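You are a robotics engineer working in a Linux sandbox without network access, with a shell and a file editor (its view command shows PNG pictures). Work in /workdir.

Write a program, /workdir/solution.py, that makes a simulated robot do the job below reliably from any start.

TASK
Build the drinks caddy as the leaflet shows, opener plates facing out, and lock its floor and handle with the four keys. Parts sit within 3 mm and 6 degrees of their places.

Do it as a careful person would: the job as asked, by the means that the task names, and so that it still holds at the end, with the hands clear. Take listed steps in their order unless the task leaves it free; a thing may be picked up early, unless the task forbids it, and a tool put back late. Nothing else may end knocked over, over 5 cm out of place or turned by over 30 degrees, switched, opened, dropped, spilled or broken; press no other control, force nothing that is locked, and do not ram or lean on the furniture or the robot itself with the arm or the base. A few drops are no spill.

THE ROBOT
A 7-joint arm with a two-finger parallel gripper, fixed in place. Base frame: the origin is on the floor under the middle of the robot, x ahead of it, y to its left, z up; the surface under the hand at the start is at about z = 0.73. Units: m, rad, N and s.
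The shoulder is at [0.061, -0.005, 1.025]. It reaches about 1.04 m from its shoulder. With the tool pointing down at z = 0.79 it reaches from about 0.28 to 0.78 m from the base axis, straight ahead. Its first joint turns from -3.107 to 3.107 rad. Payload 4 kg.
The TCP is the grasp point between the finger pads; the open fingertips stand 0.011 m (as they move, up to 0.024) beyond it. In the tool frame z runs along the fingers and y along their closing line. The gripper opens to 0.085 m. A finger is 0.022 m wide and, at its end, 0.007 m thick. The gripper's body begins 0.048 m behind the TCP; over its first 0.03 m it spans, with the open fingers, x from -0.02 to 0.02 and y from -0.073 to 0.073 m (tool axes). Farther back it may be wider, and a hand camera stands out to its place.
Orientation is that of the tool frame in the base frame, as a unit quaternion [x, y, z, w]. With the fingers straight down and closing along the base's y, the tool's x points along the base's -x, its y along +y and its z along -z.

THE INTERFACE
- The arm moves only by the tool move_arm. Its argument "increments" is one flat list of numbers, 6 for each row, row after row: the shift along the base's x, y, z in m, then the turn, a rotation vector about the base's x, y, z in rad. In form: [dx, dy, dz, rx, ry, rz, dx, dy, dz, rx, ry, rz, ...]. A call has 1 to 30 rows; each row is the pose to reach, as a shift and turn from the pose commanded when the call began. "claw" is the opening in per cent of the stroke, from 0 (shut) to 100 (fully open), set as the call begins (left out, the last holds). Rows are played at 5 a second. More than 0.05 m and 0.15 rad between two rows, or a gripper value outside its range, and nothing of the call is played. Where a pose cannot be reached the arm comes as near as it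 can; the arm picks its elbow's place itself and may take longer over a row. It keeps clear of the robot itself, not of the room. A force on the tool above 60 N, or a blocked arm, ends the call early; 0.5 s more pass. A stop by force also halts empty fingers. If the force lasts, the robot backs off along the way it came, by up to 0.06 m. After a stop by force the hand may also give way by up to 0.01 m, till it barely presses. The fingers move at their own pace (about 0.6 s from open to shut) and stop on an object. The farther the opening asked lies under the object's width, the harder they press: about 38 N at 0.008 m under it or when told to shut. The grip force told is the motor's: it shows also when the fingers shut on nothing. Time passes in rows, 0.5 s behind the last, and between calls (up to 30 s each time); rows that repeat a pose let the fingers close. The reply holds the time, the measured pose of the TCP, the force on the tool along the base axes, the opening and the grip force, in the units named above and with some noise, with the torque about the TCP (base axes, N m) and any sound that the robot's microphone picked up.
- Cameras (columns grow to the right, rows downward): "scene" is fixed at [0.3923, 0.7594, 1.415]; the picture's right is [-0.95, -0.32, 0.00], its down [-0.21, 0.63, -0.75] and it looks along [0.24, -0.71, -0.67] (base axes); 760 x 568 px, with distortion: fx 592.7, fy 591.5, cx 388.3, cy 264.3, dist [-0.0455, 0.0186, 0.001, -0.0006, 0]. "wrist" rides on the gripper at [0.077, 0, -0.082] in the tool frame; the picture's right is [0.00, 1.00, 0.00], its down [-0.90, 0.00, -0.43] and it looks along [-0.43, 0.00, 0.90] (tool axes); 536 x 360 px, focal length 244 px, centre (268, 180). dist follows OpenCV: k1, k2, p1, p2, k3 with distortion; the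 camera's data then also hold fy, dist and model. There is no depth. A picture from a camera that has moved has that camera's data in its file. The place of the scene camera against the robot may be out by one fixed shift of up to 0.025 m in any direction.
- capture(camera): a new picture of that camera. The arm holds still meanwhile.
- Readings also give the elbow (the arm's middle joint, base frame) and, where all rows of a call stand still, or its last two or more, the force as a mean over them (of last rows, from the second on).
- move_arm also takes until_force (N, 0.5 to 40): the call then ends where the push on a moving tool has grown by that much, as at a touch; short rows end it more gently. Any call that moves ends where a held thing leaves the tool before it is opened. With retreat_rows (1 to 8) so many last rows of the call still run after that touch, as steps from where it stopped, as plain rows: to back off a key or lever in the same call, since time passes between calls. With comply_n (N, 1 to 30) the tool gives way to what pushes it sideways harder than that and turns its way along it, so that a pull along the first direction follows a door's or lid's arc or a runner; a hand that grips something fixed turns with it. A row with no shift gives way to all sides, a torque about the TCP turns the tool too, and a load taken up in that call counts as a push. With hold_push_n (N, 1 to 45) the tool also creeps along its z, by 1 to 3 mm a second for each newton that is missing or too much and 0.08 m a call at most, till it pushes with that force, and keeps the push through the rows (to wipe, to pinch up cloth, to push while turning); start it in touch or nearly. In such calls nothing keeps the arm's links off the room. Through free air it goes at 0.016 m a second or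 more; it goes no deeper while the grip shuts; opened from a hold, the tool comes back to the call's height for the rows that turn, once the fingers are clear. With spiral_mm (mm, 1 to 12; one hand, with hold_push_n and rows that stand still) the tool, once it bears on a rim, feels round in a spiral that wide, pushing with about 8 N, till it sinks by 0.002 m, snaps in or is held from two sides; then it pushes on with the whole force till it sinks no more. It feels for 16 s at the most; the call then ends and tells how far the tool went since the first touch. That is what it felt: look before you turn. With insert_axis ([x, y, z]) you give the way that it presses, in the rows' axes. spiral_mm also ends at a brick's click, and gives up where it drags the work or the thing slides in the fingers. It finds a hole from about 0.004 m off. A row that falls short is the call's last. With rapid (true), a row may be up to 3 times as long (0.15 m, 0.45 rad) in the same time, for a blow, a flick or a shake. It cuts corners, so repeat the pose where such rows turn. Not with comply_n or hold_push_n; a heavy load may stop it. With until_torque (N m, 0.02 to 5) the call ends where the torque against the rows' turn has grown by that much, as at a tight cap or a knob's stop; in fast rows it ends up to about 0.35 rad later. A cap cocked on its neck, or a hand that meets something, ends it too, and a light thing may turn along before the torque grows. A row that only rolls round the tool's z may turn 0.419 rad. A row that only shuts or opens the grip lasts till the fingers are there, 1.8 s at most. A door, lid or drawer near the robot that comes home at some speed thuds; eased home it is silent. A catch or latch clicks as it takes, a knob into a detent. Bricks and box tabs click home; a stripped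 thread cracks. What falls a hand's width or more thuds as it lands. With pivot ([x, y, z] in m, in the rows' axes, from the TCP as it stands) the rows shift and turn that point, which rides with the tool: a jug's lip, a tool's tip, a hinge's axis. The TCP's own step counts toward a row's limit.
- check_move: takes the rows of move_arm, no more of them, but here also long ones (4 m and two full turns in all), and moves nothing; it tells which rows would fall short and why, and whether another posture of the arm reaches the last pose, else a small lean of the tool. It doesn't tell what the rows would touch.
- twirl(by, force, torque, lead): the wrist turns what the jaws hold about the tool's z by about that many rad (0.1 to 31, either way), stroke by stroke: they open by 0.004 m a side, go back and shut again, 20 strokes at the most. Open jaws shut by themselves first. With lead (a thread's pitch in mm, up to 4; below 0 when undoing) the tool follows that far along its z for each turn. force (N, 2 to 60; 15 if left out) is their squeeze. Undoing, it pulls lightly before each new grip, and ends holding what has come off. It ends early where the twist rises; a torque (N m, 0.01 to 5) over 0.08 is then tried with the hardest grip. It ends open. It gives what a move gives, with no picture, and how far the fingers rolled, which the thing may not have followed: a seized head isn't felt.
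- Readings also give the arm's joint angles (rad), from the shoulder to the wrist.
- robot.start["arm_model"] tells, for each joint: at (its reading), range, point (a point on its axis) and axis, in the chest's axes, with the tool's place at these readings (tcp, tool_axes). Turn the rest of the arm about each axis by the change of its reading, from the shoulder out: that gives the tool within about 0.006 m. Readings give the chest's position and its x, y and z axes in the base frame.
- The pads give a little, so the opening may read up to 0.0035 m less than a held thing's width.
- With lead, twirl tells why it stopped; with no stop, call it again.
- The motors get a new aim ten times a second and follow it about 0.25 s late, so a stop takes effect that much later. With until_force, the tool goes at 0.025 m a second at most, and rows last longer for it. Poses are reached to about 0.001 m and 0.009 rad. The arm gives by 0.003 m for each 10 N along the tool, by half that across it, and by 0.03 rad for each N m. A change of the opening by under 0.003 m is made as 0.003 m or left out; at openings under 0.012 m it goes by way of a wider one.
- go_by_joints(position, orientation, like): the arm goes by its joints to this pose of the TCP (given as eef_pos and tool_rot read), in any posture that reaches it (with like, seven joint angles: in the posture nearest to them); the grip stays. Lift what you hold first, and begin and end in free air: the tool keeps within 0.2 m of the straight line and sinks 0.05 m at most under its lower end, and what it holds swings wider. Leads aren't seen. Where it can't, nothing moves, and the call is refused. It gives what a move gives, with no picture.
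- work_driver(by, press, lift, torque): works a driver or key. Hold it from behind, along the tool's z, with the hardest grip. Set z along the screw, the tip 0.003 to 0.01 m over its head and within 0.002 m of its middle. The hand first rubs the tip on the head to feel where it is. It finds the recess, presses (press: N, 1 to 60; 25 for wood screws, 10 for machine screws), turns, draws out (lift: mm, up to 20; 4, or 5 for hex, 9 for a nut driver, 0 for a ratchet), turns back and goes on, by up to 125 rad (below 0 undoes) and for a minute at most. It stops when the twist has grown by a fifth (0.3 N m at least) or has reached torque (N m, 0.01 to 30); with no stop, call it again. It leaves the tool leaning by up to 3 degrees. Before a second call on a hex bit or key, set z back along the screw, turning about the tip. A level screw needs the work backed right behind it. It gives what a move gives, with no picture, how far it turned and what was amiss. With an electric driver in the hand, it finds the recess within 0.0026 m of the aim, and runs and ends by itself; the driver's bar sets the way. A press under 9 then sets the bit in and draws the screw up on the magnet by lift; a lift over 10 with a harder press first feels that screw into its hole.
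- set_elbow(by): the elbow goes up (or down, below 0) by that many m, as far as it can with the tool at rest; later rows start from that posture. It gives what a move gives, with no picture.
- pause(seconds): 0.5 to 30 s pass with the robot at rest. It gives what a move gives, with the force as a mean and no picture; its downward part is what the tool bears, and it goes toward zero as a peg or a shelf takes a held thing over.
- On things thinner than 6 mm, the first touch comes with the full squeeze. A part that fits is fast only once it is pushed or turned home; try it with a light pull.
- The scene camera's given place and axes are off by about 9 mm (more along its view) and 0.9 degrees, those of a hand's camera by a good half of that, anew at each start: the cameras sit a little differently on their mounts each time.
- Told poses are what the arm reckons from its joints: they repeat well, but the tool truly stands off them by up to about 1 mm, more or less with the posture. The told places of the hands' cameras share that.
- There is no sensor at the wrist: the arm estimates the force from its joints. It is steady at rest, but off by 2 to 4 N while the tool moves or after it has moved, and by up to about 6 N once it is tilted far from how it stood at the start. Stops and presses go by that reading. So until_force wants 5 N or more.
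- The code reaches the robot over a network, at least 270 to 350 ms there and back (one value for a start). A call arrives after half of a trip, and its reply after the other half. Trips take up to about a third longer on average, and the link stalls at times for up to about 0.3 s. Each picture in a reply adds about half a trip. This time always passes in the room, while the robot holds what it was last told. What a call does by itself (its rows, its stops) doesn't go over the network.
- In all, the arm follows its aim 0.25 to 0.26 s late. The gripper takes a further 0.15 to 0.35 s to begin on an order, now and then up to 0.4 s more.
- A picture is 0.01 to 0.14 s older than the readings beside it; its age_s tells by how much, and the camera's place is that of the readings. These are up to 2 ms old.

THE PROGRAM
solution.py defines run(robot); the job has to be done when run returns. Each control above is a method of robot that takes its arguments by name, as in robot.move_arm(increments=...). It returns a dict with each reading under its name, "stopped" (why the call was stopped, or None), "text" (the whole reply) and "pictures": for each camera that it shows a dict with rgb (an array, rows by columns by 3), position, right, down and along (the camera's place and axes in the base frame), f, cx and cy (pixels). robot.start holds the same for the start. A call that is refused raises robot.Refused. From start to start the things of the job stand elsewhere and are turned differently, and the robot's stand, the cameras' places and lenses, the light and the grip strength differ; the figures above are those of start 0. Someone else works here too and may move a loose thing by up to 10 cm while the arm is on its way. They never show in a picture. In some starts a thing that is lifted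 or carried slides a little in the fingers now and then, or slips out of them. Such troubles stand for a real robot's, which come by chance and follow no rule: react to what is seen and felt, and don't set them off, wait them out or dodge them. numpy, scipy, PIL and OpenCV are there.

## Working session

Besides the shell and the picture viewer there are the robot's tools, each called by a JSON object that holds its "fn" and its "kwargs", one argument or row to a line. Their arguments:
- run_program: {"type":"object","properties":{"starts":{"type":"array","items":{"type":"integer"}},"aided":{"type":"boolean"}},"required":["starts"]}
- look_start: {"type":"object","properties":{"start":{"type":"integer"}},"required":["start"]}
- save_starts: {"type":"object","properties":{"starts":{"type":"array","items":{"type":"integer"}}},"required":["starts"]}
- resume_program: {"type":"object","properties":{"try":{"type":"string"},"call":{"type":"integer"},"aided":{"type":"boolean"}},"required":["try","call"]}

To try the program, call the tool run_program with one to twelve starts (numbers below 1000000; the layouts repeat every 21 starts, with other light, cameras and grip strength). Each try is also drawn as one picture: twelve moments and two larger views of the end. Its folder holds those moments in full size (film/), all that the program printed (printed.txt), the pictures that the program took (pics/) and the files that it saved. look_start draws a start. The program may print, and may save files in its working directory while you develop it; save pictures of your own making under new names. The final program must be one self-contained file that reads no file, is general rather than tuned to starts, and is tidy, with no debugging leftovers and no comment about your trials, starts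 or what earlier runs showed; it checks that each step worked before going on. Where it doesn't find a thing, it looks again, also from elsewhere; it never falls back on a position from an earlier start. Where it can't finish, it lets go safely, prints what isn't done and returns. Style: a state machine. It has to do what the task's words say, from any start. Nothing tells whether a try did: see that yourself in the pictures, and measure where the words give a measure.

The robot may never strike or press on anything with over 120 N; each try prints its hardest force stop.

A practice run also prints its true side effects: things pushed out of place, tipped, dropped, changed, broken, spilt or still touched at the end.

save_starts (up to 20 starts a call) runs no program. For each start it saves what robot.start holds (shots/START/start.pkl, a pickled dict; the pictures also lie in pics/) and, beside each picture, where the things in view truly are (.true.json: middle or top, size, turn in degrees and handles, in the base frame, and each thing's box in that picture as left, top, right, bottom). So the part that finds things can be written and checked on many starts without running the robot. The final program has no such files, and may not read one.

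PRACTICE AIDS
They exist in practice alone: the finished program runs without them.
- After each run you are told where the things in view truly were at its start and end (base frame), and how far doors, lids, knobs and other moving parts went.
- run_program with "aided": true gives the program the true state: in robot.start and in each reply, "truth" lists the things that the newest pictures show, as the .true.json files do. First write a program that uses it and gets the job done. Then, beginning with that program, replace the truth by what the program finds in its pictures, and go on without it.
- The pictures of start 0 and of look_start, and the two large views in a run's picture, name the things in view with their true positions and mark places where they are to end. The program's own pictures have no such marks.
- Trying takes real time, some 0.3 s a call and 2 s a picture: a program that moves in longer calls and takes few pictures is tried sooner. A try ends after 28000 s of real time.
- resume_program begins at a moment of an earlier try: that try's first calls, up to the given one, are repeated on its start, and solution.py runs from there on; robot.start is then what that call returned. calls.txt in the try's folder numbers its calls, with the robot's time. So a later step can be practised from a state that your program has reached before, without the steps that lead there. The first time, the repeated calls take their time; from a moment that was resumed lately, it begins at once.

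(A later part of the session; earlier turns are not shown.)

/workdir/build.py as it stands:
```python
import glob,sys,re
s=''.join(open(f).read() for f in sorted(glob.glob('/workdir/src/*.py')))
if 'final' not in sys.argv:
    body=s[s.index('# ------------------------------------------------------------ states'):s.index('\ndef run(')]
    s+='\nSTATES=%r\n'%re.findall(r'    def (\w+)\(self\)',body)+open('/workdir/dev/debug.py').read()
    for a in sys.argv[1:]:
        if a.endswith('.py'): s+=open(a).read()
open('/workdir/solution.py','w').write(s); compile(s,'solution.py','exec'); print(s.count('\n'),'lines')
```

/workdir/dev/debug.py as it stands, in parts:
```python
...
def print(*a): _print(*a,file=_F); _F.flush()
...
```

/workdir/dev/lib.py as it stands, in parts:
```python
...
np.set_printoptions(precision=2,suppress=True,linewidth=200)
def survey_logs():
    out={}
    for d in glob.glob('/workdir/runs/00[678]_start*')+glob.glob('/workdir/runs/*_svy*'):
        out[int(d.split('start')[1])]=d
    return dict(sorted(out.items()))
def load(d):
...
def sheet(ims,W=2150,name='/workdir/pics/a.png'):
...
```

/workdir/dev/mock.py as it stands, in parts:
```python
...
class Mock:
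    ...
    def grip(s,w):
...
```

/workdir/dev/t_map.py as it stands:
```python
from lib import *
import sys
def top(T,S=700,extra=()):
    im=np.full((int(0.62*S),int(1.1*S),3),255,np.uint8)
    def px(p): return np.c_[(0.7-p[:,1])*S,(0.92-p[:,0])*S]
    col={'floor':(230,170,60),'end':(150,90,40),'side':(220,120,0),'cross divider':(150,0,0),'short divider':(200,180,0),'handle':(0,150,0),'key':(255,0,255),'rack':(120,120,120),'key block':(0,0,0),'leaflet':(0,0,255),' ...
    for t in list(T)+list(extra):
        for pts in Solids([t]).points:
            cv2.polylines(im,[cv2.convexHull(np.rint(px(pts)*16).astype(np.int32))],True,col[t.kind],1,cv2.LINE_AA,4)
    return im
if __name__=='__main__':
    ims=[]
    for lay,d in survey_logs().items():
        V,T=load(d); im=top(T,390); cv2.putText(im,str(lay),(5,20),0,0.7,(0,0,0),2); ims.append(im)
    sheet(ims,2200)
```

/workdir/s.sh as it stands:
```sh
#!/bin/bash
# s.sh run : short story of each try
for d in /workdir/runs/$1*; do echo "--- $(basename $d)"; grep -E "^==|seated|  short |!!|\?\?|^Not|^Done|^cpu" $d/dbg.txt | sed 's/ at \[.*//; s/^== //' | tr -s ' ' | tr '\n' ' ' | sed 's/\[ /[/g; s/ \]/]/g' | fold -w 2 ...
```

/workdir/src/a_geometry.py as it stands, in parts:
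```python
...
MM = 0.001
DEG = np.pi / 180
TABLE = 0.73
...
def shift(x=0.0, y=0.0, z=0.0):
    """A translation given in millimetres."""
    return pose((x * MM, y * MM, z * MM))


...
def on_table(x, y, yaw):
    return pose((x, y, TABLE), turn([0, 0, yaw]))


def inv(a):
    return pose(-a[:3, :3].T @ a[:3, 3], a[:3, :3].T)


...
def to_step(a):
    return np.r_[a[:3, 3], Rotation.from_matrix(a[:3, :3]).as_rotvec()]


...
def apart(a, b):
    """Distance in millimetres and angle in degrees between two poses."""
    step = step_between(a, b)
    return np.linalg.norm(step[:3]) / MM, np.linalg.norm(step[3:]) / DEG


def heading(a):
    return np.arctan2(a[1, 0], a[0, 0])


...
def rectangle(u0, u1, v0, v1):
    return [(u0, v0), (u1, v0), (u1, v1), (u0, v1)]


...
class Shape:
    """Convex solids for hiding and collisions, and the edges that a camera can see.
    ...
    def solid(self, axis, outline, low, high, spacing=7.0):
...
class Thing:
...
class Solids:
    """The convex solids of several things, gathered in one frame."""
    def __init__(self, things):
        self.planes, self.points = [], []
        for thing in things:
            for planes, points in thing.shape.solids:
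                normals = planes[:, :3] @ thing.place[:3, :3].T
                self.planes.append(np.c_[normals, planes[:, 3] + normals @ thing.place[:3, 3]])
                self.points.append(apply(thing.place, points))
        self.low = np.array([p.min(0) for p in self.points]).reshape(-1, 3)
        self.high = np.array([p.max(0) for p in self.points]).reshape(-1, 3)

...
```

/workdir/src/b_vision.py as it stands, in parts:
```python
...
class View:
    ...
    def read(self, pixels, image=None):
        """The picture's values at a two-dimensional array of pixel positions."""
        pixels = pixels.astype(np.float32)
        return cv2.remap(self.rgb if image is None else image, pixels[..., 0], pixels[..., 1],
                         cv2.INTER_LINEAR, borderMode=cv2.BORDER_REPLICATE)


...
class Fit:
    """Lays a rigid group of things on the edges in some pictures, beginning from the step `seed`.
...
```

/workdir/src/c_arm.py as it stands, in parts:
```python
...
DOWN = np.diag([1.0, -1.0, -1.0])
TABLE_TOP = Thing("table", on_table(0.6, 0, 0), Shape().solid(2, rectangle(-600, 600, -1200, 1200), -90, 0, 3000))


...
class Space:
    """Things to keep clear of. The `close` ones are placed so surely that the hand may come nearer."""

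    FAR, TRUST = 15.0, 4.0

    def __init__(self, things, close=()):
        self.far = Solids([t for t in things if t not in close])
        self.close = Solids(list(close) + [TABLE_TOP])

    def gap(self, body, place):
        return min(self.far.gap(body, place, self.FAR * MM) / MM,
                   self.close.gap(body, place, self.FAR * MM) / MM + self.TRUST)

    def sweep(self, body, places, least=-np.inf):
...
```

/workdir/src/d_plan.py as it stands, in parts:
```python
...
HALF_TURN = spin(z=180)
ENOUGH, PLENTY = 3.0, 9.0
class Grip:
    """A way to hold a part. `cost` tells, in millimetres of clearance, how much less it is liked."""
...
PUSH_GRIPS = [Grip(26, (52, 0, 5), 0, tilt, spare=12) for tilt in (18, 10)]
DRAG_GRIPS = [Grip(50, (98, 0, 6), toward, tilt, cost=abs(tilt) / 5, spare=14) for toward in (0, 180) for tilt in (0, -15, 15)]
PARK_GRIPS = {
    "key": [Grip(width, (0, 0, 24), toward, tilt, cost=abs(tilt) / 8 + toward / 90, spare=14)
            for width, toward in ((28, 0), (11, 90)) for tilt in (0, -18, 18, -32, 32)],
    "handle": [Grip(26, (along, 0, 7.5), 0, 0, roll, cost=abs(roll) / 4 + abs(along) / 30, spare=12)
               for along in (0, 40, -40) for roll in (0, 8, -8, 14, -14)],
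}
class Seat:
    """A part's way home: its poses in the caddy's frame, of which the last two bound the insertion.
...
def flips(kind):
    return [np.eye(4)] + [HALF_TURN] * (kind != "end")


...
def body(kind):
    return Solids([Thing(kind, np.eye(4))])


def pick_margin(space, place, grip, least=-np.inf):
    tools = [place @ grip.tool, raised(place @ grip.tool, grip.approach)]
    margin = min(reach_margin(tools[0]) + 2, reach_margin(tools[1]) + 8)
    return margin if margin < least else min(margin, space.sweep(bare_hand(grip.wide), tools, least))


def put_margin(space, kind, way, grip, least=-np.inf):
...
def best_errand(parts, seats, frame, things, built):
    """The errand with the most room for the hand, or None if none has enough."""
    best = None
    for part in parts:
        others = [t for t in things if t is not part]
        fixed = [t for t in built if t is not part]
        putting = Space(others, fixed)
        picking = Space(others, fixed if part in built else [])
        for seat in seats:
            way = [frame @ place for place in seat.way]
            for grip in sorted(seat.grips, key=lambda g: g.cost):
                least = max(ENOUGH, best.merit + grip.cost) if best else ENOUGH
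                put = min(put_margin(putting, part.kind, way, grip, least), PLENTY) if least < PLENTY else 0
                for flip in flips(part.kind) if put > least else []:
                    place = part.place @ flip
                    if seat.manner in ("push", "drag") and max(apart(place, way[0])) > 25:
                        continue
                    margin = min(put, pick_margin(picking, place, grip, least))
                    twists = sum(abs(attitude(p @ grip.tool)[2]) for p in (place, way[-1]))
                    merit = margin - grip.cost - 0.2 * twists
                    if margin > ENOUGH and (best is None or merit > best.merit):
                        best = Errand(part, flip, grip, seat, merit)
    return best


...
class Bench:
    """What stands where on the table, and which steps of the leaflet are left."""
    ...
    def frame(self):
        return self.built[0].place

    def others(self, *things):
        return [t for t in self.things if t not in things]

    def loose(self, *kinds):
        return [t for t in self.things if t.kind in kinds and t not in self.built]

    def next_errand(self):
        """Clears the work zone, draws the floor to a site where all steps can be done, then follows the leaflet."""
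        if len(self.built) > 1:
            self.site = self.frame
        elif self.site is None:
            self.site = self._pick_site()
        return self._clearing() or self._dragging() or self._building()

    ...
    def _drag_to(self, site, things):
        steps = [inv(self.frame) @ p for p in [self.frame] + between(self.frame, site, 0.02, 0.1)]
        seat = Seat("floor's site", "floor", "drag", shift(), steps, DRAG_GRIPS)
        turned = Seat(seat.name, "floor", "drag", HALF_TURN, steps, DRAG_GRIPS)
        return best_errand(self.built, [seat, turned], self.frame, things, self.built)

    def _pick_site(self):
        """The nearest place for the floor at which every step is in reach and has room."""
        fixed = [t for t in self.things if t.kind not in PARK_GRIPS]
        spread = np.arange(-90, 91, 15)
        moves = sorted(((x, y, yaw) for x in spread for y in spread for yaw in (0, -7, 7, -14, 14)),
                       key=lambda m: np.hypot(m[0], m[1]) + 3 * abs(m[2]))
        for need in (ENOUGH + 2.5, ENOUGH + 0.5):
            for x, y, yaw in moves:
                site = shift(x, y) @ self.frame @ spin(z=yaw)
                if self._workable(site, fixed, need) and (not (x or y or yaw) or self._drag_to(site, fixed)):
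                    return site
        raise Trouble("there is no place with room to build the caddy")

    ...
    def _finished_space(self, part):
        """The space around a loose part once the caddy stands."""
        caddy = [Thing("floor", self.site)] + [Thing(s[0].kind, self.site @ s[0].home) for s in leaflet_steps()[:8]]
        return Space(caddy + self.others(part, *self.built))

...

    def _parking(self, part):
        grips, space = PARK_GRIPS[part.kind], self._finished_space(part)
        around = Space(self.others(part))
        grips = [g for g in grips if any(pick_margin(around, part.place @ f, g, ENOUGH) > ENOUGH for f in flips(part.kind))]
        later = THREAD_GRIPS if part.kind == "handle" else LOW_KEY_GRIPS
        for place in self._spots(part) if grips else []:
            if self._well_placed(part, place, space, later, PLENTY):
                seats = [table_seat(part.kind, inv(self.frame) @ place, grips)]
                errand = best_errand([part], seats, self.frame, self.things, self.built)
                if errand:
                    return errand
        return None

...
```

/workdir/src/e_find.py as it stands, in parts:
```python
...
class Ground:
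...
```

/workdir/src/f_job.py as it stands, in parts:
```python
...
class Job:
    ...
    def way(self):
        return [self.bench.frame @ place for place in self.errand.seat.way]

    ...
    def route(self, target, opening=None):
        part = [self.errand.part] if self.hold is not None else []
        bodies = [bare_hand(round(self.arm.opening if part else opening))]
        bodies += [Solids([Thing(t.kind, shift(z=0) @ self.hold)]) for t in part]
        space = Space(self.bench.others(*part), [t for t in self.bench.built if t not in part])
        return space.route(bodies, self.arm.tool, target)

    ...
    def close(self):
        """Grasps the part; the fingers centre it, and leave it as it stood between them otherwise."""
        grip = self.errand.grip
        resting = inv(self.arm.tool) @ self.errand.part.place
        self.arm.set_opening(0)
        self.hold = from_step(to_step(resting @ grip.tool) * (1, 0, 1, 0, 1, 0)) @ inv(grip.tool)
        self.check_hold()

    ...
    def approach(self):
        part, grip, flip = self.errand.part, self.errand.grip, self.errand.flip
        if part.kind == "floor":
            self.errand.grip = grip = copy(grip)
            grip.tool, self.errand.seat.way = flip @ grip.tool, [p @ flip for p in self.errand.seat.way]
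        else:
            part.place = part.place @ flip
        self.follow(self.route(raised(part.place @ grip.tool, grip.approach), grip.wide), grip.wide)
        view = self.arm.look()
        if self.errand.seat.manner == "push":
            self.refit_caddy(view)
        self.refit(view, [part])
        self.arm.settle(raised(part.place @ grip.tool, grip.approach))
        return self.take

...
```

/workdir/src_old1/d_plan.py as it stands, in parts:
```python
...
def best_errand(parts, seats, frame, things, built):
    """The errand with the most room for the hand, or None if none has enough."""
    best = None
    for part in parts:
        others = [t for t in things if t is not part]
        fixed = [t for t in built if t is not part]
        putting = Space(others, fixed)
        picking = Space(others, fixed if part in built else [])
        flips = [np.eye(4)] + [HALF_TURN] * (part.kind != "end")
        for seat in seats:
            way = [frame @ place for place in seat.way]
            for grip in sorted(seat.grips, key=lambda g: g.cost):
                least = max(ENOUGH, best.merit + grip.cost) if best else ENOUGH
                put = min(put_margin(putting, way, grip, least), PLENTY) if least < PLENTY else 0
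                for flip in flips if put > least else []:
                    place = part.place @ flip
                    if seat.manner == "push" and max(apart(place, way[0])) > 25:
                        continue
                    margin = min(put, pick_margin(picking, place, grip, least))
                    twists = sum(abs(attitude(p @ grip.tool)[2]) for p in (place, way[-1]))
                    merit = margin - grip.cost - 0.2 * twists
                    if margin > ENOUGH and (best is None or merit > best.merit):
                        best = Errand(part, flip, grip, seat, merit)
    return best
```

View /workdir/pics/a.png

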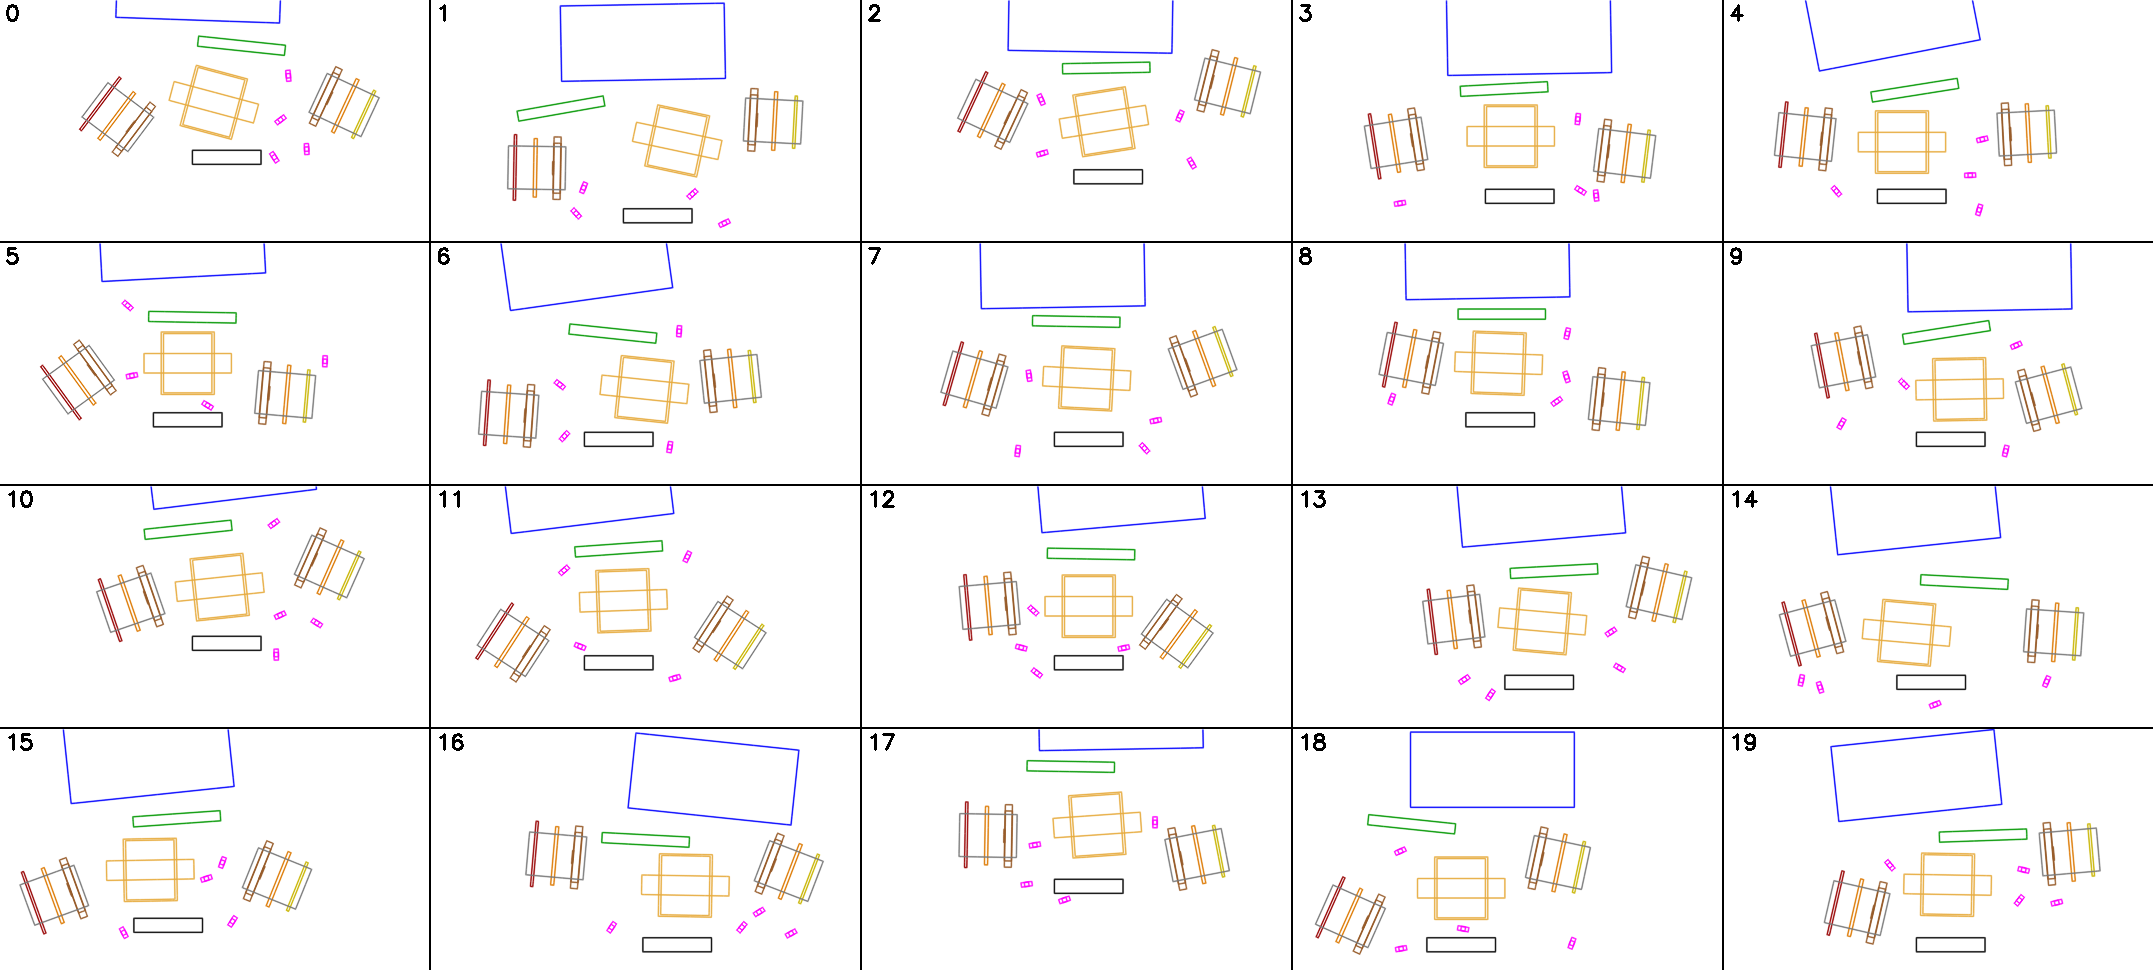

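```bash
cd /workdir && python - <<'E'
import re
p='src/c_arm.py'; s=open(p).read()
s=s.replace('''        self.close = Solids(list(close) + [TABLE_TOP])

    def gap(self, body, place):
        return min(self.far.gap(body, place, self.FAR * MM) / MM,
                   self.close.gap(body, place, self.FAR * MM) / MM + self.TRUST)
''','''        self.close = Solids(close)

    def gap(self, body, place):
        height = (np.min(body.cloud @ place[2, :3]) + place[2, 3] - TABLE) / MM
        return min(self.far.gap(body, place, self.FAR * MM) / MM,
                   self.close.gap(body, place, self.FAR * MM) / MM + self.TRUST,
                   np.interp(height, (-100, 0, 1.2, 10, 20), (-100, 0, 10, 12, 20)))
''')
s=s.replace('''TABLE_TOP = Thing("table", on_table(0.6, 0, 0), Shape().solid(2, rectangle(-600, 600, -1200, 1200), -90, 0, 3000))
''','')
s=s.replace('''    """Things to keep clear of. The `close` ones are placed so surely that the hand may come nearer."""''','''    """Things to keep clear of. The table and the `close` ones are placed so surely that the hand may come nearer."""''')
open(p,'w').write(s)
p='src/a_geometry.py'; s=open(p).read()
s=s.replace('''        self.low = np.array([p.min(0)''','''        self.cloud = np.vstack(self.points + [np.zeros((0, 3))])
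        self.low = np.array([p.min(0)''')
open(p,'w').write(s)
p='dev/lib.py'; s=open(p).read()
s=s.replace("def survey_logs():",'''TABLE_TOP = Thing("table", on_table(0.6, 0, 0), Shape().solid(2, rectangle(-600, 600, -1200, 1200), -90, 0, 3000))
def survey_logs():''')
open(p,'w').write(s)
E
cat > dev/t_plan.py <<'E'
from lib import *
from t_map import top
import sys
def sim(lay,T=None):
    if T is None: V,T=load(survey_logs()[lay])
    b=Bench(); fl=[t for t in T if t.kind=='floor'][0]
    if fl.place[1,0]<0: fl.place=fl.place@HALF_TURN
    b.things=T; b.built=[fl]; b.ground=Ground(); out=[]; t0=time.time(); im=None
    try:
        for k in range(30):
            if not b.steps: break
            e=b.next_errand(); old=e.part.place
            if e.seat.manner=='drag': e.part.place=b.frame@e.seat.way[-1]
            else: e.part.place=b.frame@e.seat.home
            if e.seat.manner in('park','drag'): out.append(f"{e.seat.manner[0].upper()}:{e.part.kind}{apart(old,e.part.place)[0]:.0f}/{e.merit:.0f}")
            else:
                if im is None: im=top([t for t in T if t is not e.part],390)
                b.steps.pop(0); out.append(f"{e.merit:.0f}")
                if e.part not in b.built: b.built.append(e.part)
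    except Trouble as t: out.append('TROUBLE '+str(t))
    print(lay,' '.join(out),f'{time.time()-t0:.0f}s',flush=True)
    im=top(T,390) if im is None else im
    cv2.putText(im,str(lay),(5,20),0,0.7,(0,0,0),2)
    return im
if __name__=='__main__':
    from multiprocessing import Pool
    L=list(map(int,sys.argv[1:])) or list(survey_logs())
    sheet(Pool(2).map(sim,L,1),2200)
E
cd dev && OMP_NUM_THREADS=1 timeout 560 python t_plan.py
```

```text
1 9 9 6 5 9 9 8 9 8 8 6 4 1s
0 P:handle395/7 P:key33/5 D:floor15/8 TROUBLE there is no room to draw the floor to its site 1s
3 P:handle264/7 P:key35/6 9 9 6 6 9 9 8 9 8 8 6 6 1s
2 P:handle352/9 P:key165/4 P:key153/5 9 7 6 6 8 9 6 9 8 8 6 6 2s
4 P:handle123/8 P:key21/5 P:key23/9 9 9 6 6 8 9 2 9 8 9 6 6 1s
5 P:handle62/4 P:key93/4 TROUBLE there is no room to draw the floor to its site 0s
6 P:handle84/8 9 8 6 5 9 9 8 9 8 9 6 4 1s
7 P:key97/6 9 9 6 6 9 9 8 9 3 8 6 6 1s
9 P:key64/2 9 6 6 5 9 9 6 9 8 8 6 6 0s
8 P:handle236/8 P:key27/9 P:key32/6 P:key35/7 9 9 5 6 9 9 7 9 8 8 6 5 1s
11 P:key52/2 P:key25/7 D:floor15/9 9 9 5 6 9 8 3 9 5 8 6 5 1s
10 P:handle340/4 P:key27/9 9 7 6 6 9 9 8 9 7 8 5 5 1s
13 P:handle65/8 P:key17/7 9 9 6 6 9 9 8 9 8 8 6 5 0s
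12 P:handle47/8 P:key154/-0 D:floor15/8 TROUBLE there is no room to draw the floor to its site 1s
14 9 9 6 5 9 9 7 9 8 9 6 6 0s
16 P:key9/7 9 9 6 6 9 9 8 9 8 8 5 5 0s
15 P:handle229/7 P:key97/-1 D:floor0/8 D:floor0/5 7 9 6 6 8 9 5 9 8 8 6 5 1s
18 P:key43/8 9 9 6 6 9 9 2 9 8 9 6 P:key119/2 6 1s
19 P:key44/9 9 9 6 6 9 9 8 9 8 8 6 5 0s
17 P:handle368/-0 P:key125/6 P:key122/4 9 9 6 6 5 9 7 9 7 8 P:key5/2 6 P:key20/1 6 1s
```

```bash
cd /workdir && python - <<'E'
p='src/d_plan.py'; s=open(p).read()
s=s.replace('''DRAG_GRIPS = [Grip(50, (98, 0, 6), toward, tilt, cost=abs(tilt) / 5, spare=14) for toward in (0, 180) for tilt in (0, -15, 15)]''',
'''DRAG_GRIPS = [Grip(50, (along, 0, 8), toward, tilt, cost=abs(tilt) / 5, spare=14)
              for along in (98, -98) for toward in (0, 180) for tilt in (0, -15, 15)]''')
s=s.replace('''[HALF_TURN] * (kind != "end")''','''[HALF_TURN] * (kind not in ("end", "floor"))''')
s=s.replace('''        turned = Seat(seat.name, "floor", "drag", HALF_TURN, steps, DRAG_GRIPS)
        return best_errand(self.built, [seat, turned], self.frame, things, self.built)''','''        return best_errand(self.built, [seat], self.frame, things, self.built)''')
s=s.replace('''seat.manner in ("push", "drag") and max''','''seat.manner == "push" and max''')
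open(p,'w').write(s)
p='src/f_job.py'; s=open(p).read()
s=s.replace('''        if part.kind == "floor":
            self.errand.grip = grip = copy(grip)
            grip.tool, self.errand.seat.way = flip @ grip.tool, [p @ flip for p in self.errand.seat.way]
        else:
            part.place = part.place @ flip
''','''        part.place = part.place @ flip
''').replace("shift(z=0) @ ","")
open(p,'w').write(s)
E
cd dev && OMP_NUM_THREADS=1 timeout 560 python t_plan.py
```

```text
1 9 9 6 5 9 9 8 9 8 8 6 4 1s
0 P:handle395/7 P:key33/5 D:floor15/8 9 9 5 6 8 9 2 9 8 8 6 6 1s
3 P:handle264/7 P:key35/6 9 9 6 6 9 9 8 9 8 8 6 6 1s
2 P:handle352/9 P:key165/4 P:key153/5 9 7 6 6 8 9 6 9 8 8 6 6 2s
5 P:handle62/4 P:key93/4 TROUBLE there is no room to draw the floor to its site 0s
4 P:handle123/8 P:key21/5 P:key23/9 9 9 6 6 8 9 2 9 8 9 6 6 1s
6 P:handle84/8 9 8 6 5 9 9 8 9 8 9 6 4 1s
7 P:key97/6 9 9 6 6 9 9 8 9 3 8 6 6 1s
9 P:key64/2 9 6 6 5 9 9 6 9 8 8 6 6 1s
8 P:handle236/8 P:key27/9 P:key32/6 P:key35/7 9 9 5 6 9 9 7 9 8 8 6 5 1s
11 P:key52/2 P:key25/7 D:floor15/9 9 9 5 6 9 8 3 9 5 8 6 5 1s
10 P:handle340/4 P:key27/9 9 7 6 6 9 9 8 9 7 8 5 5 1s
13 P:handle65/8 P:key17/7 9 9 6 6 9 9 8 9 8 8 6 5 1s
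12 P:handle47/8 P:key154/-0 D:floor15/8 9 9 6 6 9 9 8 9 8 8 5 P:key41/-2 5 1s
14 9 9 6 5 9 9 7 9 8 9 6 6 0s
16 P:key9/7 9 9 6 6 9 9 8 9 8 8 5 5 0s
15 P:handle229/7 P:key97/-1 D:floor0/8 7 9 6 6 8 9 5 9 8 8 6 5 1s
18 P:key43/8 9 9 6 6 9 9 2 9 8 9 6 P:key119/2 6 1s
17 P:handle368/-0 P:key125/6 P:key122/4 9 9 6 6 5 9 7 9 7 8 P:key5/2 6 P:key20/1 6 2s
19 P:key44/9 9 9 6 6 9 9 8 9 8 8 6 5 0s
```

View /workdir/pics/a.png

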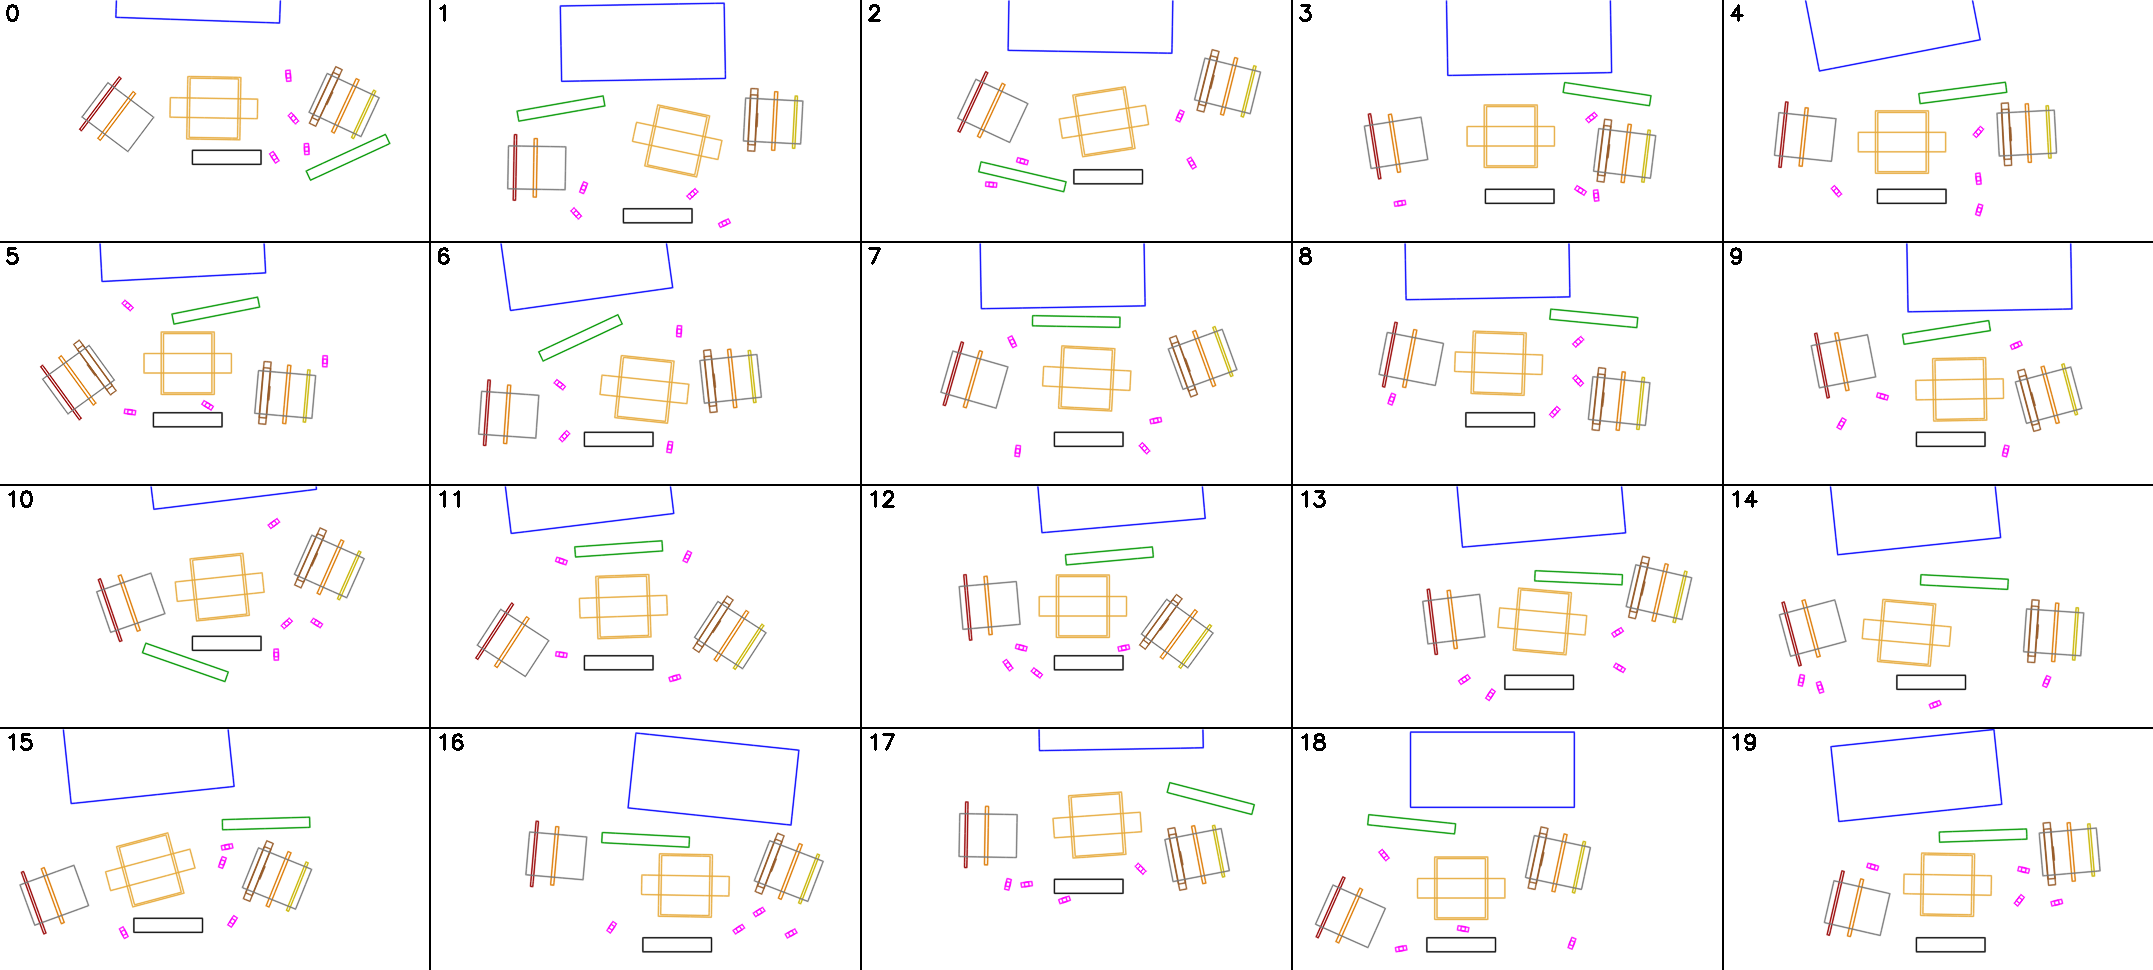

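```bash
cd /workdir/dev && cat > x4.py <<'E'
from lib import *
V,T=load(survey_logs()[5])
b=Bench(); fl=[t for t in T if t.kind=='floor'][0]
if fl.place[1,0]<0: fl.place=fl.place@HALF_TURN
b.things=T; b.built=[fl]; b.ground=Ground()
s=b._pick_site(); print(to_step(inv(fl.place)@s)/Fit.UNIT)
for k in b.loose('key'):
    print((inv(fl.place)@k.place)[:3,3]/MM, heading(inv(fl.place)@k.place)/DEG, [round(max(pick_margin(Space(b.others(k)),k.place@f,g) for f in flips('key')),1) for g in PARK_GRIPS['key']])
fixed=[t for t in T if t.kind not in PARK_GRIPS]
for seats in b.steps:
    around = [t for t in fixed if t.kind not in ("floor", "end", seats[0].kind)]
    print(seats[0].name,max(put_margin(Space(around),seat.kind,[fl.place@p for p in seat.way],g) for seat in seats for g in seat.grips))
E
python x4.py
```

```text
[ 0. 15.  0.  0.  0.  0.]
[ 154. -148.    0.] -131.0 [np.float64(-67.1), np.float64(-35.4), np.float64(-35.4), np.float64(-20.2), np.float64(-20.2), np.float64(-67.1), np.float64(0.9), 15.0, np.float64(3.6), 15.0]
[143.  32.   0.] -79.00000000000001 [np.float64(-8.2), np.float64(-2.0), np.float64(-2.0), np.float64(-9.9), np.float64(-9.9), np.float64(2.8), 15.0, np.float64(5.9), np.float64(13.9), np.float64(13.9)]
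[-51. 108.   0.] 58.99999999999998 [np.float64(1.5), np.float64(2.5), np.float64(2.5), np.float64(1.9), np.float64(1.9), np.float64(0.4), np.float64(1.5), np.float64(1.5), np.float64(1.3), np.float64(1.3)]
[-352.   -5.    0.] 178.0 [np.float64(11.2), np.float64(11.2), np.float64(11.2), np.float64(11.8), np.float64(11.8), np.float64(9.5), np.float64(13.1), np.float64(1.6), np.float64(-6.7), np.float64(-3.7)]
left end 15.0
right end 15.0
left floor key -0.9274079854288964
right floor key 15.0
far side 15.0
near side 15.0
cross divider 15.0
short divider 15.0
handle's first end 15.0
handle 15.0
left handle key 15.0
right handle key 15.0
```

```bash
cd /workdir && python - <<'E'
p='src/d_plan.py'; s=open(p).read()
s=s.replace('''    "key": [Grip(width, (0, 0, 24), toward, tilt, cost=abs(tilt) / 8 + toward / 90, spare=14)
            for width, toward in ((28, 0), (11, 90)) for tilt in (0, -18, 18, -32, 32)],''','''    "key": [Grip(width, (0, 0, height), toward, tilt, cost=abs(tilt) / 8 + toward / 90 + (height - 24) / 4, spare=14)
            for width, toward in ((28, 0), (11, 90)) for tilt in (0, -18, 18, -32, 32) for height in (24, 31)],''')
s=s.replace('''        fixed = [t for t in self.things if t.kind not in PARK_GRIPS]
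''','''        fixed = [t for t in self.things if t.kind not in PARK_GRIPS or not self._park_grips(t)]
''')
s=s.replace('''    def _parking(self, part):
        grips, space = PARK_GRIPS[part.kind], self._finished_space(part)
        around = Space(self.others(part))
        grips = [g for g in grips if any(pick_margin(around, part.place @ f, g, ENOUGH) > ENOUGH for f in flips(part.kind))]
''','''    def _park_grips(self, part):
        around = Space(self.others(part))
        return [grip for grip in PARK_GRIPS[part.kind]
                if any(pick_margin(around, part.place @ flip, grip, ENOUGH) > ENOUGH for flip in flips(part.kind))]

    def _parking(self, part):
        grips, space = self._park_grips(part), self._finished_space(part)
''')
open(p,'w').write(s)
E
cd dev && OMP_NUM_THREADS=1 timeout 560 python t_plan.py 5 12 15 17 && cd .. && python build.py && cd dev && (OMP_NUM_THREADS=1 python mock.py 5 & OMP_NUM_THREADS=1 python mock.py 0; wait); cd ..; ./s.sh mock5; ./s.sh mock0
```

```text
5 P:handle62/4 P:key93/4 P:key99/4 D:floor15/9 7 9 5 6 9 6 5 9 8 8 6 P:key14/5 4 1s
12 P:handle47/8 P:key136/0 P:key77/-2 D:floor15/8 9 9 6 6 9 9 8 9 8 8 6 5 1s
15 P:handle229/7 P:key97/5 D:floor0/8 7 9 6 6 8 9 5 9 8 8 6 5 1s
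17 P:handle368/-0 P:key125/6 P:key120/-3 9 9 6 6 5 9 7 9 7 8 P:key5/2 6 P:key20/6 6 2s
1584 lines
Done: the caddy is built and locked.

mock 0 324 calls 27 s
Done: the caddy is built and locked.

mock 5 355 calls 29 s
--- mock5
handle's spot on the table: handle key's spot on the table: key key's spot on the table: key floor's site: floor left end: end  seated 0.9 0.89 154 [0.5 0.5 1.5 0.2 -0.1 -0.3] right end: end  seated 0.91 0.91 159 [-0.1 -0.4 1.3 -0.1 -0. -0.1] left floor key: key  seated 0.98 0.98 65 [2.1 -0. 1.2 -0.1 -1.6 0.2] right floor key: key  seated 0.96 0.96 65 [1.9 0. 1. 0.2 -1.8 0.2] far side: side  seated 0.55 0.44 170 [2.2 4.4 7.3 0.6 -1.1 -0.8] near side: side  seated 0.57 0.57 154 [0.5 -6.6 0.6 -0.2 -0.1 0.1] cross divider: cross divider  seated 0.89 0.88 244 [-0.6 0.1 3.7 0.1 0.7 0.1] short divider: short divider  seated 0.81 0.78 54 [0. -0. -4.8 -0.4 0. -0.2] handle's first end: handle  seated 0.99 0.99 258 [-0.2 -0. 0.7 0. -0.5 -0.1] handle: handle  seated 0.98 0.99 185 [0.3 0.1 0.6 0.1 -1.3 -0.] left handle key: key  seated 0.73 0.79 64 [1.7 -0.2 1.3 -0.3 -1.7 -0.] key's spot on the table: key right handle key: key  seated 0.79 0.79 65 [1.7 -0.1 1.4 -0.1 -1.2 0.1] Done: the caddy is built and locked. cpu 28 
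--- mock0
handle's spot on the table: handle key's spot on the table: key floor's site: floor left end: end  seated 0.91 0.91 159 [-0.4 0.6 1.4 0.4 0.1 0.2] right end: end  seated 0.91 0.9 158 [0.2 -0.1 0.6 0. -0.1 -0.] left floor key: key  seated 0.98 0.98 65 [1.5 -0.1 1.3 -0.1 0.2 0.1] right floor key: key  seated 0.96 0.98 63 [2.4 0.2 1.1 0.4 -1.3 0.2] far side: side  seated 0.55 0.45 170 [2.1 4.3 7. 0.6 -1. -0.8] near side: side  seated 0.62 0.61 143 [-0. 1.7 1.4 -0.8 -0. -0.] cross divider: cross divider  seated 0.87 0.86 229 [-0.6 0.2 2.8 0. 0.8 0.1] short divider: short divider  seated 0.79 0.77 54 [-0. -0. -4.8 -0.4 0.1 -0.2] handle's first end: handle  seated 0.99 0.99 260 [0.2 0.1 0.5 0.3 -0. -0.] handle: handle  seated 0.99 0.99 185 [-0. 0.1 -0.6 0.1 -0.2 -0.] left handle key: key  seated 0.79 0.79 64 [1.5 -0. 0.7 -0.2 -1.6 0.2] right handle key: key  seated 0.77 0.79 64 [1.9 -0.2 0.9 -0.3 -1.6 -0.] Done: the caddy is built and locked. cpu 27 
```

{"fn": "run_program", "kwargs": {
  "starts": [42,47,35,58],
  "aided": true
}}

```text
start 42: the program ran to its end; ended at 56 s after 27 calls; force stops 0; side effects: none; picture: runs/017_start42/film.png
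truly, at the start (base frame, m): caddy floor middle [0.659, 0.154, 0.742], turned -105.0 degrees; caddy end middle [0.59, 0.358, 0.844], turned 53.0 degrees; caddy side middle [0.623, 0.402, 0.774], turned -127.0 degrees; cross divider middle [0.655, 0.444, 0.762], turned -127.0 degrees; caddy end middle [0.674, -0.133, 0.844], turned -115.0 degrees; caddy side middle [0.65, -0.184, 0.774], turned -115.0 degrees; short divider middle [0.628, -0.231, 0.762], turned -115.0 degrees; caddy handle middle [0.804, 0.083, 0.739], turned 84.0 degrees; tusk key middle [0.539, -0.084, 0.751], turned 93.0 degrees; tusk key middle [0.518, -0.002, 0.751], turned 122.0 degrees; tusk key middle [0.727, -0.038, 0.751], turned -85.0 degrees; tusk key middle [0.614, -0.018, 0.751], turned 36.0 degrees; key block middle [0.518, 0.12, 0.742], turned -90.0 degrees; board rack middle [0.652, -0.18, 0.743], turned -115.0 degrees
truly, at the end (base frame, m): caddy floor middle [0.659, 0.154, 0.742], turned -105.0 degrees; caddy end middle [0.59, 0.358, 0.844], turned 53.0 degrees; caddy side middle [0.623, 0.402, 0.774], turned -127.0 degrees; cross divider middle [0.655, 0.444, 0.762], turned -127.0 degrees; caddy end middle [0.674, -0.133, 0.844], turned -115.0 degrees; caddy side middle [0.65, -0.184, 0.774], turned -115.0 degrees; short divider middle [0.628, -0.231, 0.762], turned -115.0 degrees; caddy handle middle [0.777, 0.151, 0.739], turned 84.0 degrees; tusk key middle [0.539, -0.084, 0.751], turned 93.0 degrees; tusk key middle [0.518, -0.002, 0.751], turned 122.0 degrees; tusk key middle [0.727, -0.038, 0.751], turned -85.0 degrees; tusk key middle [0.614, -0.018, 0.751], turned 36.0 degrees; caddy leaflet middle [0.966, 0.191, 0.863], turned -92.0 degrees; key block middle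 [0.518, 0.12, 0.742], turned -90.0 degrees; board rack middle [0.652, -0.18, 0.743], turned -115.0 degrees; end rack middle [0.621, 0.399, 0.743], turned -127.0 degrees
Not done: the handle is not where it was

start 47: the program ran to its end; ended at 122 s after 68 calls; force stops 0; side effects: none; picture: runs/017_start47/film.png
truly, at the start (base frame, m): caddy floor middle [0.613, 0.22, 0.742], turned -90.0 degrees; caddy end middle [0.602, 0.458, 0.844], turned 126.0 degrees; caddy side middle [0.569, 0.503, 0.774], turned -54.0 degrees; cross divider middle [0.538, 0.545, 0.762], turned -54.0 degrees; caddy end middle [0.537, 0.022, 0.844], turned -95.0 degrees; caddy side middle [0.533, -0.034, 0.774], turned -95.0 degrees; short divider middle [0.529, -0.085, 0.762], turned -95.0 degrees; caddy handle middle [0.731, 0.208, 0.739], turned 89.0 degrees; tusk key middle [0.761, 0.374, 0.751], turned -41.0 degrees; tusk key middle [0.581, 0.363, 0.751], turned 11.0 degrees; tusk key middle [0.505, 0.169, 0.751], turned 149.0 degrees; tusk key middle [0.618, -0.132, 0.751], turned -92.0 degrees; key block middle [0.468, 0.22, 0.742], turned -90.0 degrees; board rack middle [0.533, -0.03, 0.743], turned -95.0 degrees
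truly, at the end (base frame, m): caddy floor middle [0.613, 0.22, 0.742], turned -90.0 degrees; caddy end middle [0.602, 0.458, 0.844], turned 126.0 degrees; caddy side middle [0.569, 0.503, 0.774], turned -54.0 degrees; cross divider middle [0.538, 0.545, 0.762], turned -54.0 degrees; caddy end middle [0.537, 0.022, 0.844], turned -95.0 degrees; caddy side middle [0.533, -0.034, 0.774], turned -95.0 degrees; short divider middle [0.529, -0.085, 0.762], turned -95.0 degrees; caddy handle middle [0.748, 0.148, 0.739], turned 101.0 degrees; tusk key middle [0.761, 0.374, 0.751], turned -41.0 degrees; tusk key middle [0.489, 0.372, 0.751], turned -8.0 degrees; tusk key middle [0.438, 0.051, 0.743], turned -61.0 degrees; key block middle [0.468, 0.22, 0.742], turned -90.0 degrees; board rack middle [0.533, -0.03, 0.743], turned -95.0 degrees; end rack middle [0.571, 0.5, 0.743], turned -54.0 degrees
Not done: the arm did not get to its pose (stopped in row 18: the held thing left the tool; the commanded pose is now the measured one)

start 35: the program ran to its end; ended at 444 s after 238 calls; force stops 0; side effects: none; picture: runs/017_start35/film.png
truly, at the start (base frame, m): caddy floor middle [0.545, 0.233, 0.742], turned 85.0 degrees; caddy end middle [0.571, 0.424, 0.844], turned 105.0 degrees; caddy side middle [0.556, 0.478, 0.774], turned -75.0 degrees; cross divider middle [0.542, 0.528, 0.762], turned -75.0 degrees; caddy end middle [0.549, -0.092, 0.844], turned -94.0 degrees; caddy side middle [0.546, -0.148, 0.774], turned -94.0 degrees; short divider middle [0.542, -0.2, 0.762], turned -94.0 degrees; caddy handle middle [0.675, 0.085, 0.739], turned -93.0 degrees; tusk key middle [0.423, 0.503, 0.751], turned -101.0 degrees; tusk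 key middle [0.361, 0.16, 0.751], turned 21.0 degrees; tusk key middle [0.42, -0.126, 0.751], turned -112.0 degrees; tusk key middle [0.405, 0.455, 0.751], turned -73.0 degrees; key block middle [0.418, 0.17, 0.742], turned -90.0 degrees; end rack middle [0.557, 0.474, 0.743], turned -75.0 degrees
truly, at the end (base frame, m): caddy floor middle [0.547, 0.249, 0.742], turned 84.0 degrees; caddy end middle [0.555, 0.327, 0.836], turned 84.0 degrees; caddy side middle [0.619, 0.243, 0.79], turned -6.0 degrees; cross divider middle [0.548, 0.251, 0.802], turned 84.0 degrees; caddy end middle [0.538, 0.172, 0.836], turned -96.0 degrees; caddy side middle [0.476, 0.259, 0.79], turned -6.0 degrees; short divider middle [0.547, 0.251, 0.802], turned -6.0 degrees; caddy handle middle [0.536, 0.148, 0.91], turned -96.0 degrees; tusk key middle [0.537, 0.157, 0.753], turned -96.0 degrees; tusk key middle [0.361, 0.16, 0.751], turned 21.0 degrees; tusk key middle [0.405, 0.455, 0.751], turned -73.0 degrees; key block middle [0.418, 0.17, 0.742], turned -90.0 degrees; board rack middle [0.546, -0.144, 0.743], turned -94.0 degrees; caddy leaflet middle [0.863, 0.211, 0.863], turned -84.0 degrees; end rack middle [0.557, 0.474, 0.743], turned -75.0 degrees
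Not done: the floor is not where it was

start 58: the program ran to its end; ended at 468 s after 275 calls; force stops 0; side effects: none; picture: runs/017_start58/film.png
truly, at the start (base frame, m): caddy floor middle [0.52, 0.049, 0.742], turned -91.0 degrees; caddy end middle [0.592, 0.328, 0.844], turned 85.0 degrees; caddy side middle [0.596, 0.384, 0.774], turned -95.0 degrees; cross divider middle [0.601, 0.436, 0.762], turned -95.0 degrees; caddy end middle [0.576, -0.167, 0.844], turned -111.0 degrees; caddy side middle [0.556, -0.22, 0.774], turned -111.0 degrees; short divider middle [0.537, -0.268, 0.762], turned -111.0 degrees; caddy handle middle [0.637, 0.151, 0.739], turned 87.0 degrees; tusk key middle [0.413, 0.238, 0.751], turned 57.0 degrees; tusk key middle [0.452, -0.14, 0.751], turned -149.0 degrees; tusk key middle [0.397, -0.222, 0.751], turned 28.0 degrees; tusk key middle [0.413, -0.096, 0.751], turned -128.0 degrees; board rack middle [0.557, -0.216, 0.743], turned -111.0 degrees; caddy leaflet middle [0.793, -0.023, 0.863], turned -96.0 degrees; key block middle [0.368, 0.07, 0.742], turned -90.0 degrees
truly, at the end (base frame, m): caddy floor middle [0.521, 0.078, 0.742], turned -93.0 degrees; caddy end middle [0.526, 0.159, 0.836], turned 87.0 degrees; caddy side middle [0.45, 0.084, 0.79], turned -3.0 degrees; cross divider middle [0.522, 0.079, 0.802], turned -94.0 degrees; caddy end middle [0.517, 0.0, 0.836], turned -94.0 degrees; caddy side middle [0.594, 0.075, 0.79], turned -3.0 degrees; short divider middle [0.522, 0.079, 0.802], turned -3.0 degrees; caddy handle middle [0.52, 0.04, 0.909], turned -93.0 degrees; tusk key middle [0.527, 0.171, 0.753], turned 87.0 degrees; tusk key middle [0.452, -0.14, 0.751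], turned -149.0 degrees; tusk key middle [0.388, -0.086, 0.751], turned -103.0 degrees; key block middle [0.368, 0.07, 0.742], turned -90.0 degrees; caddy leaflet middle [0.793, -0.023, 0.863], turned -96.0 degrees; end rack middle [0.596, 0.38, 0.743], turned -95.0 degrees; board rack middle [0.557, -0.216, 0.743], turned -111.0 degrees
Not done: the floor is not where it was
```

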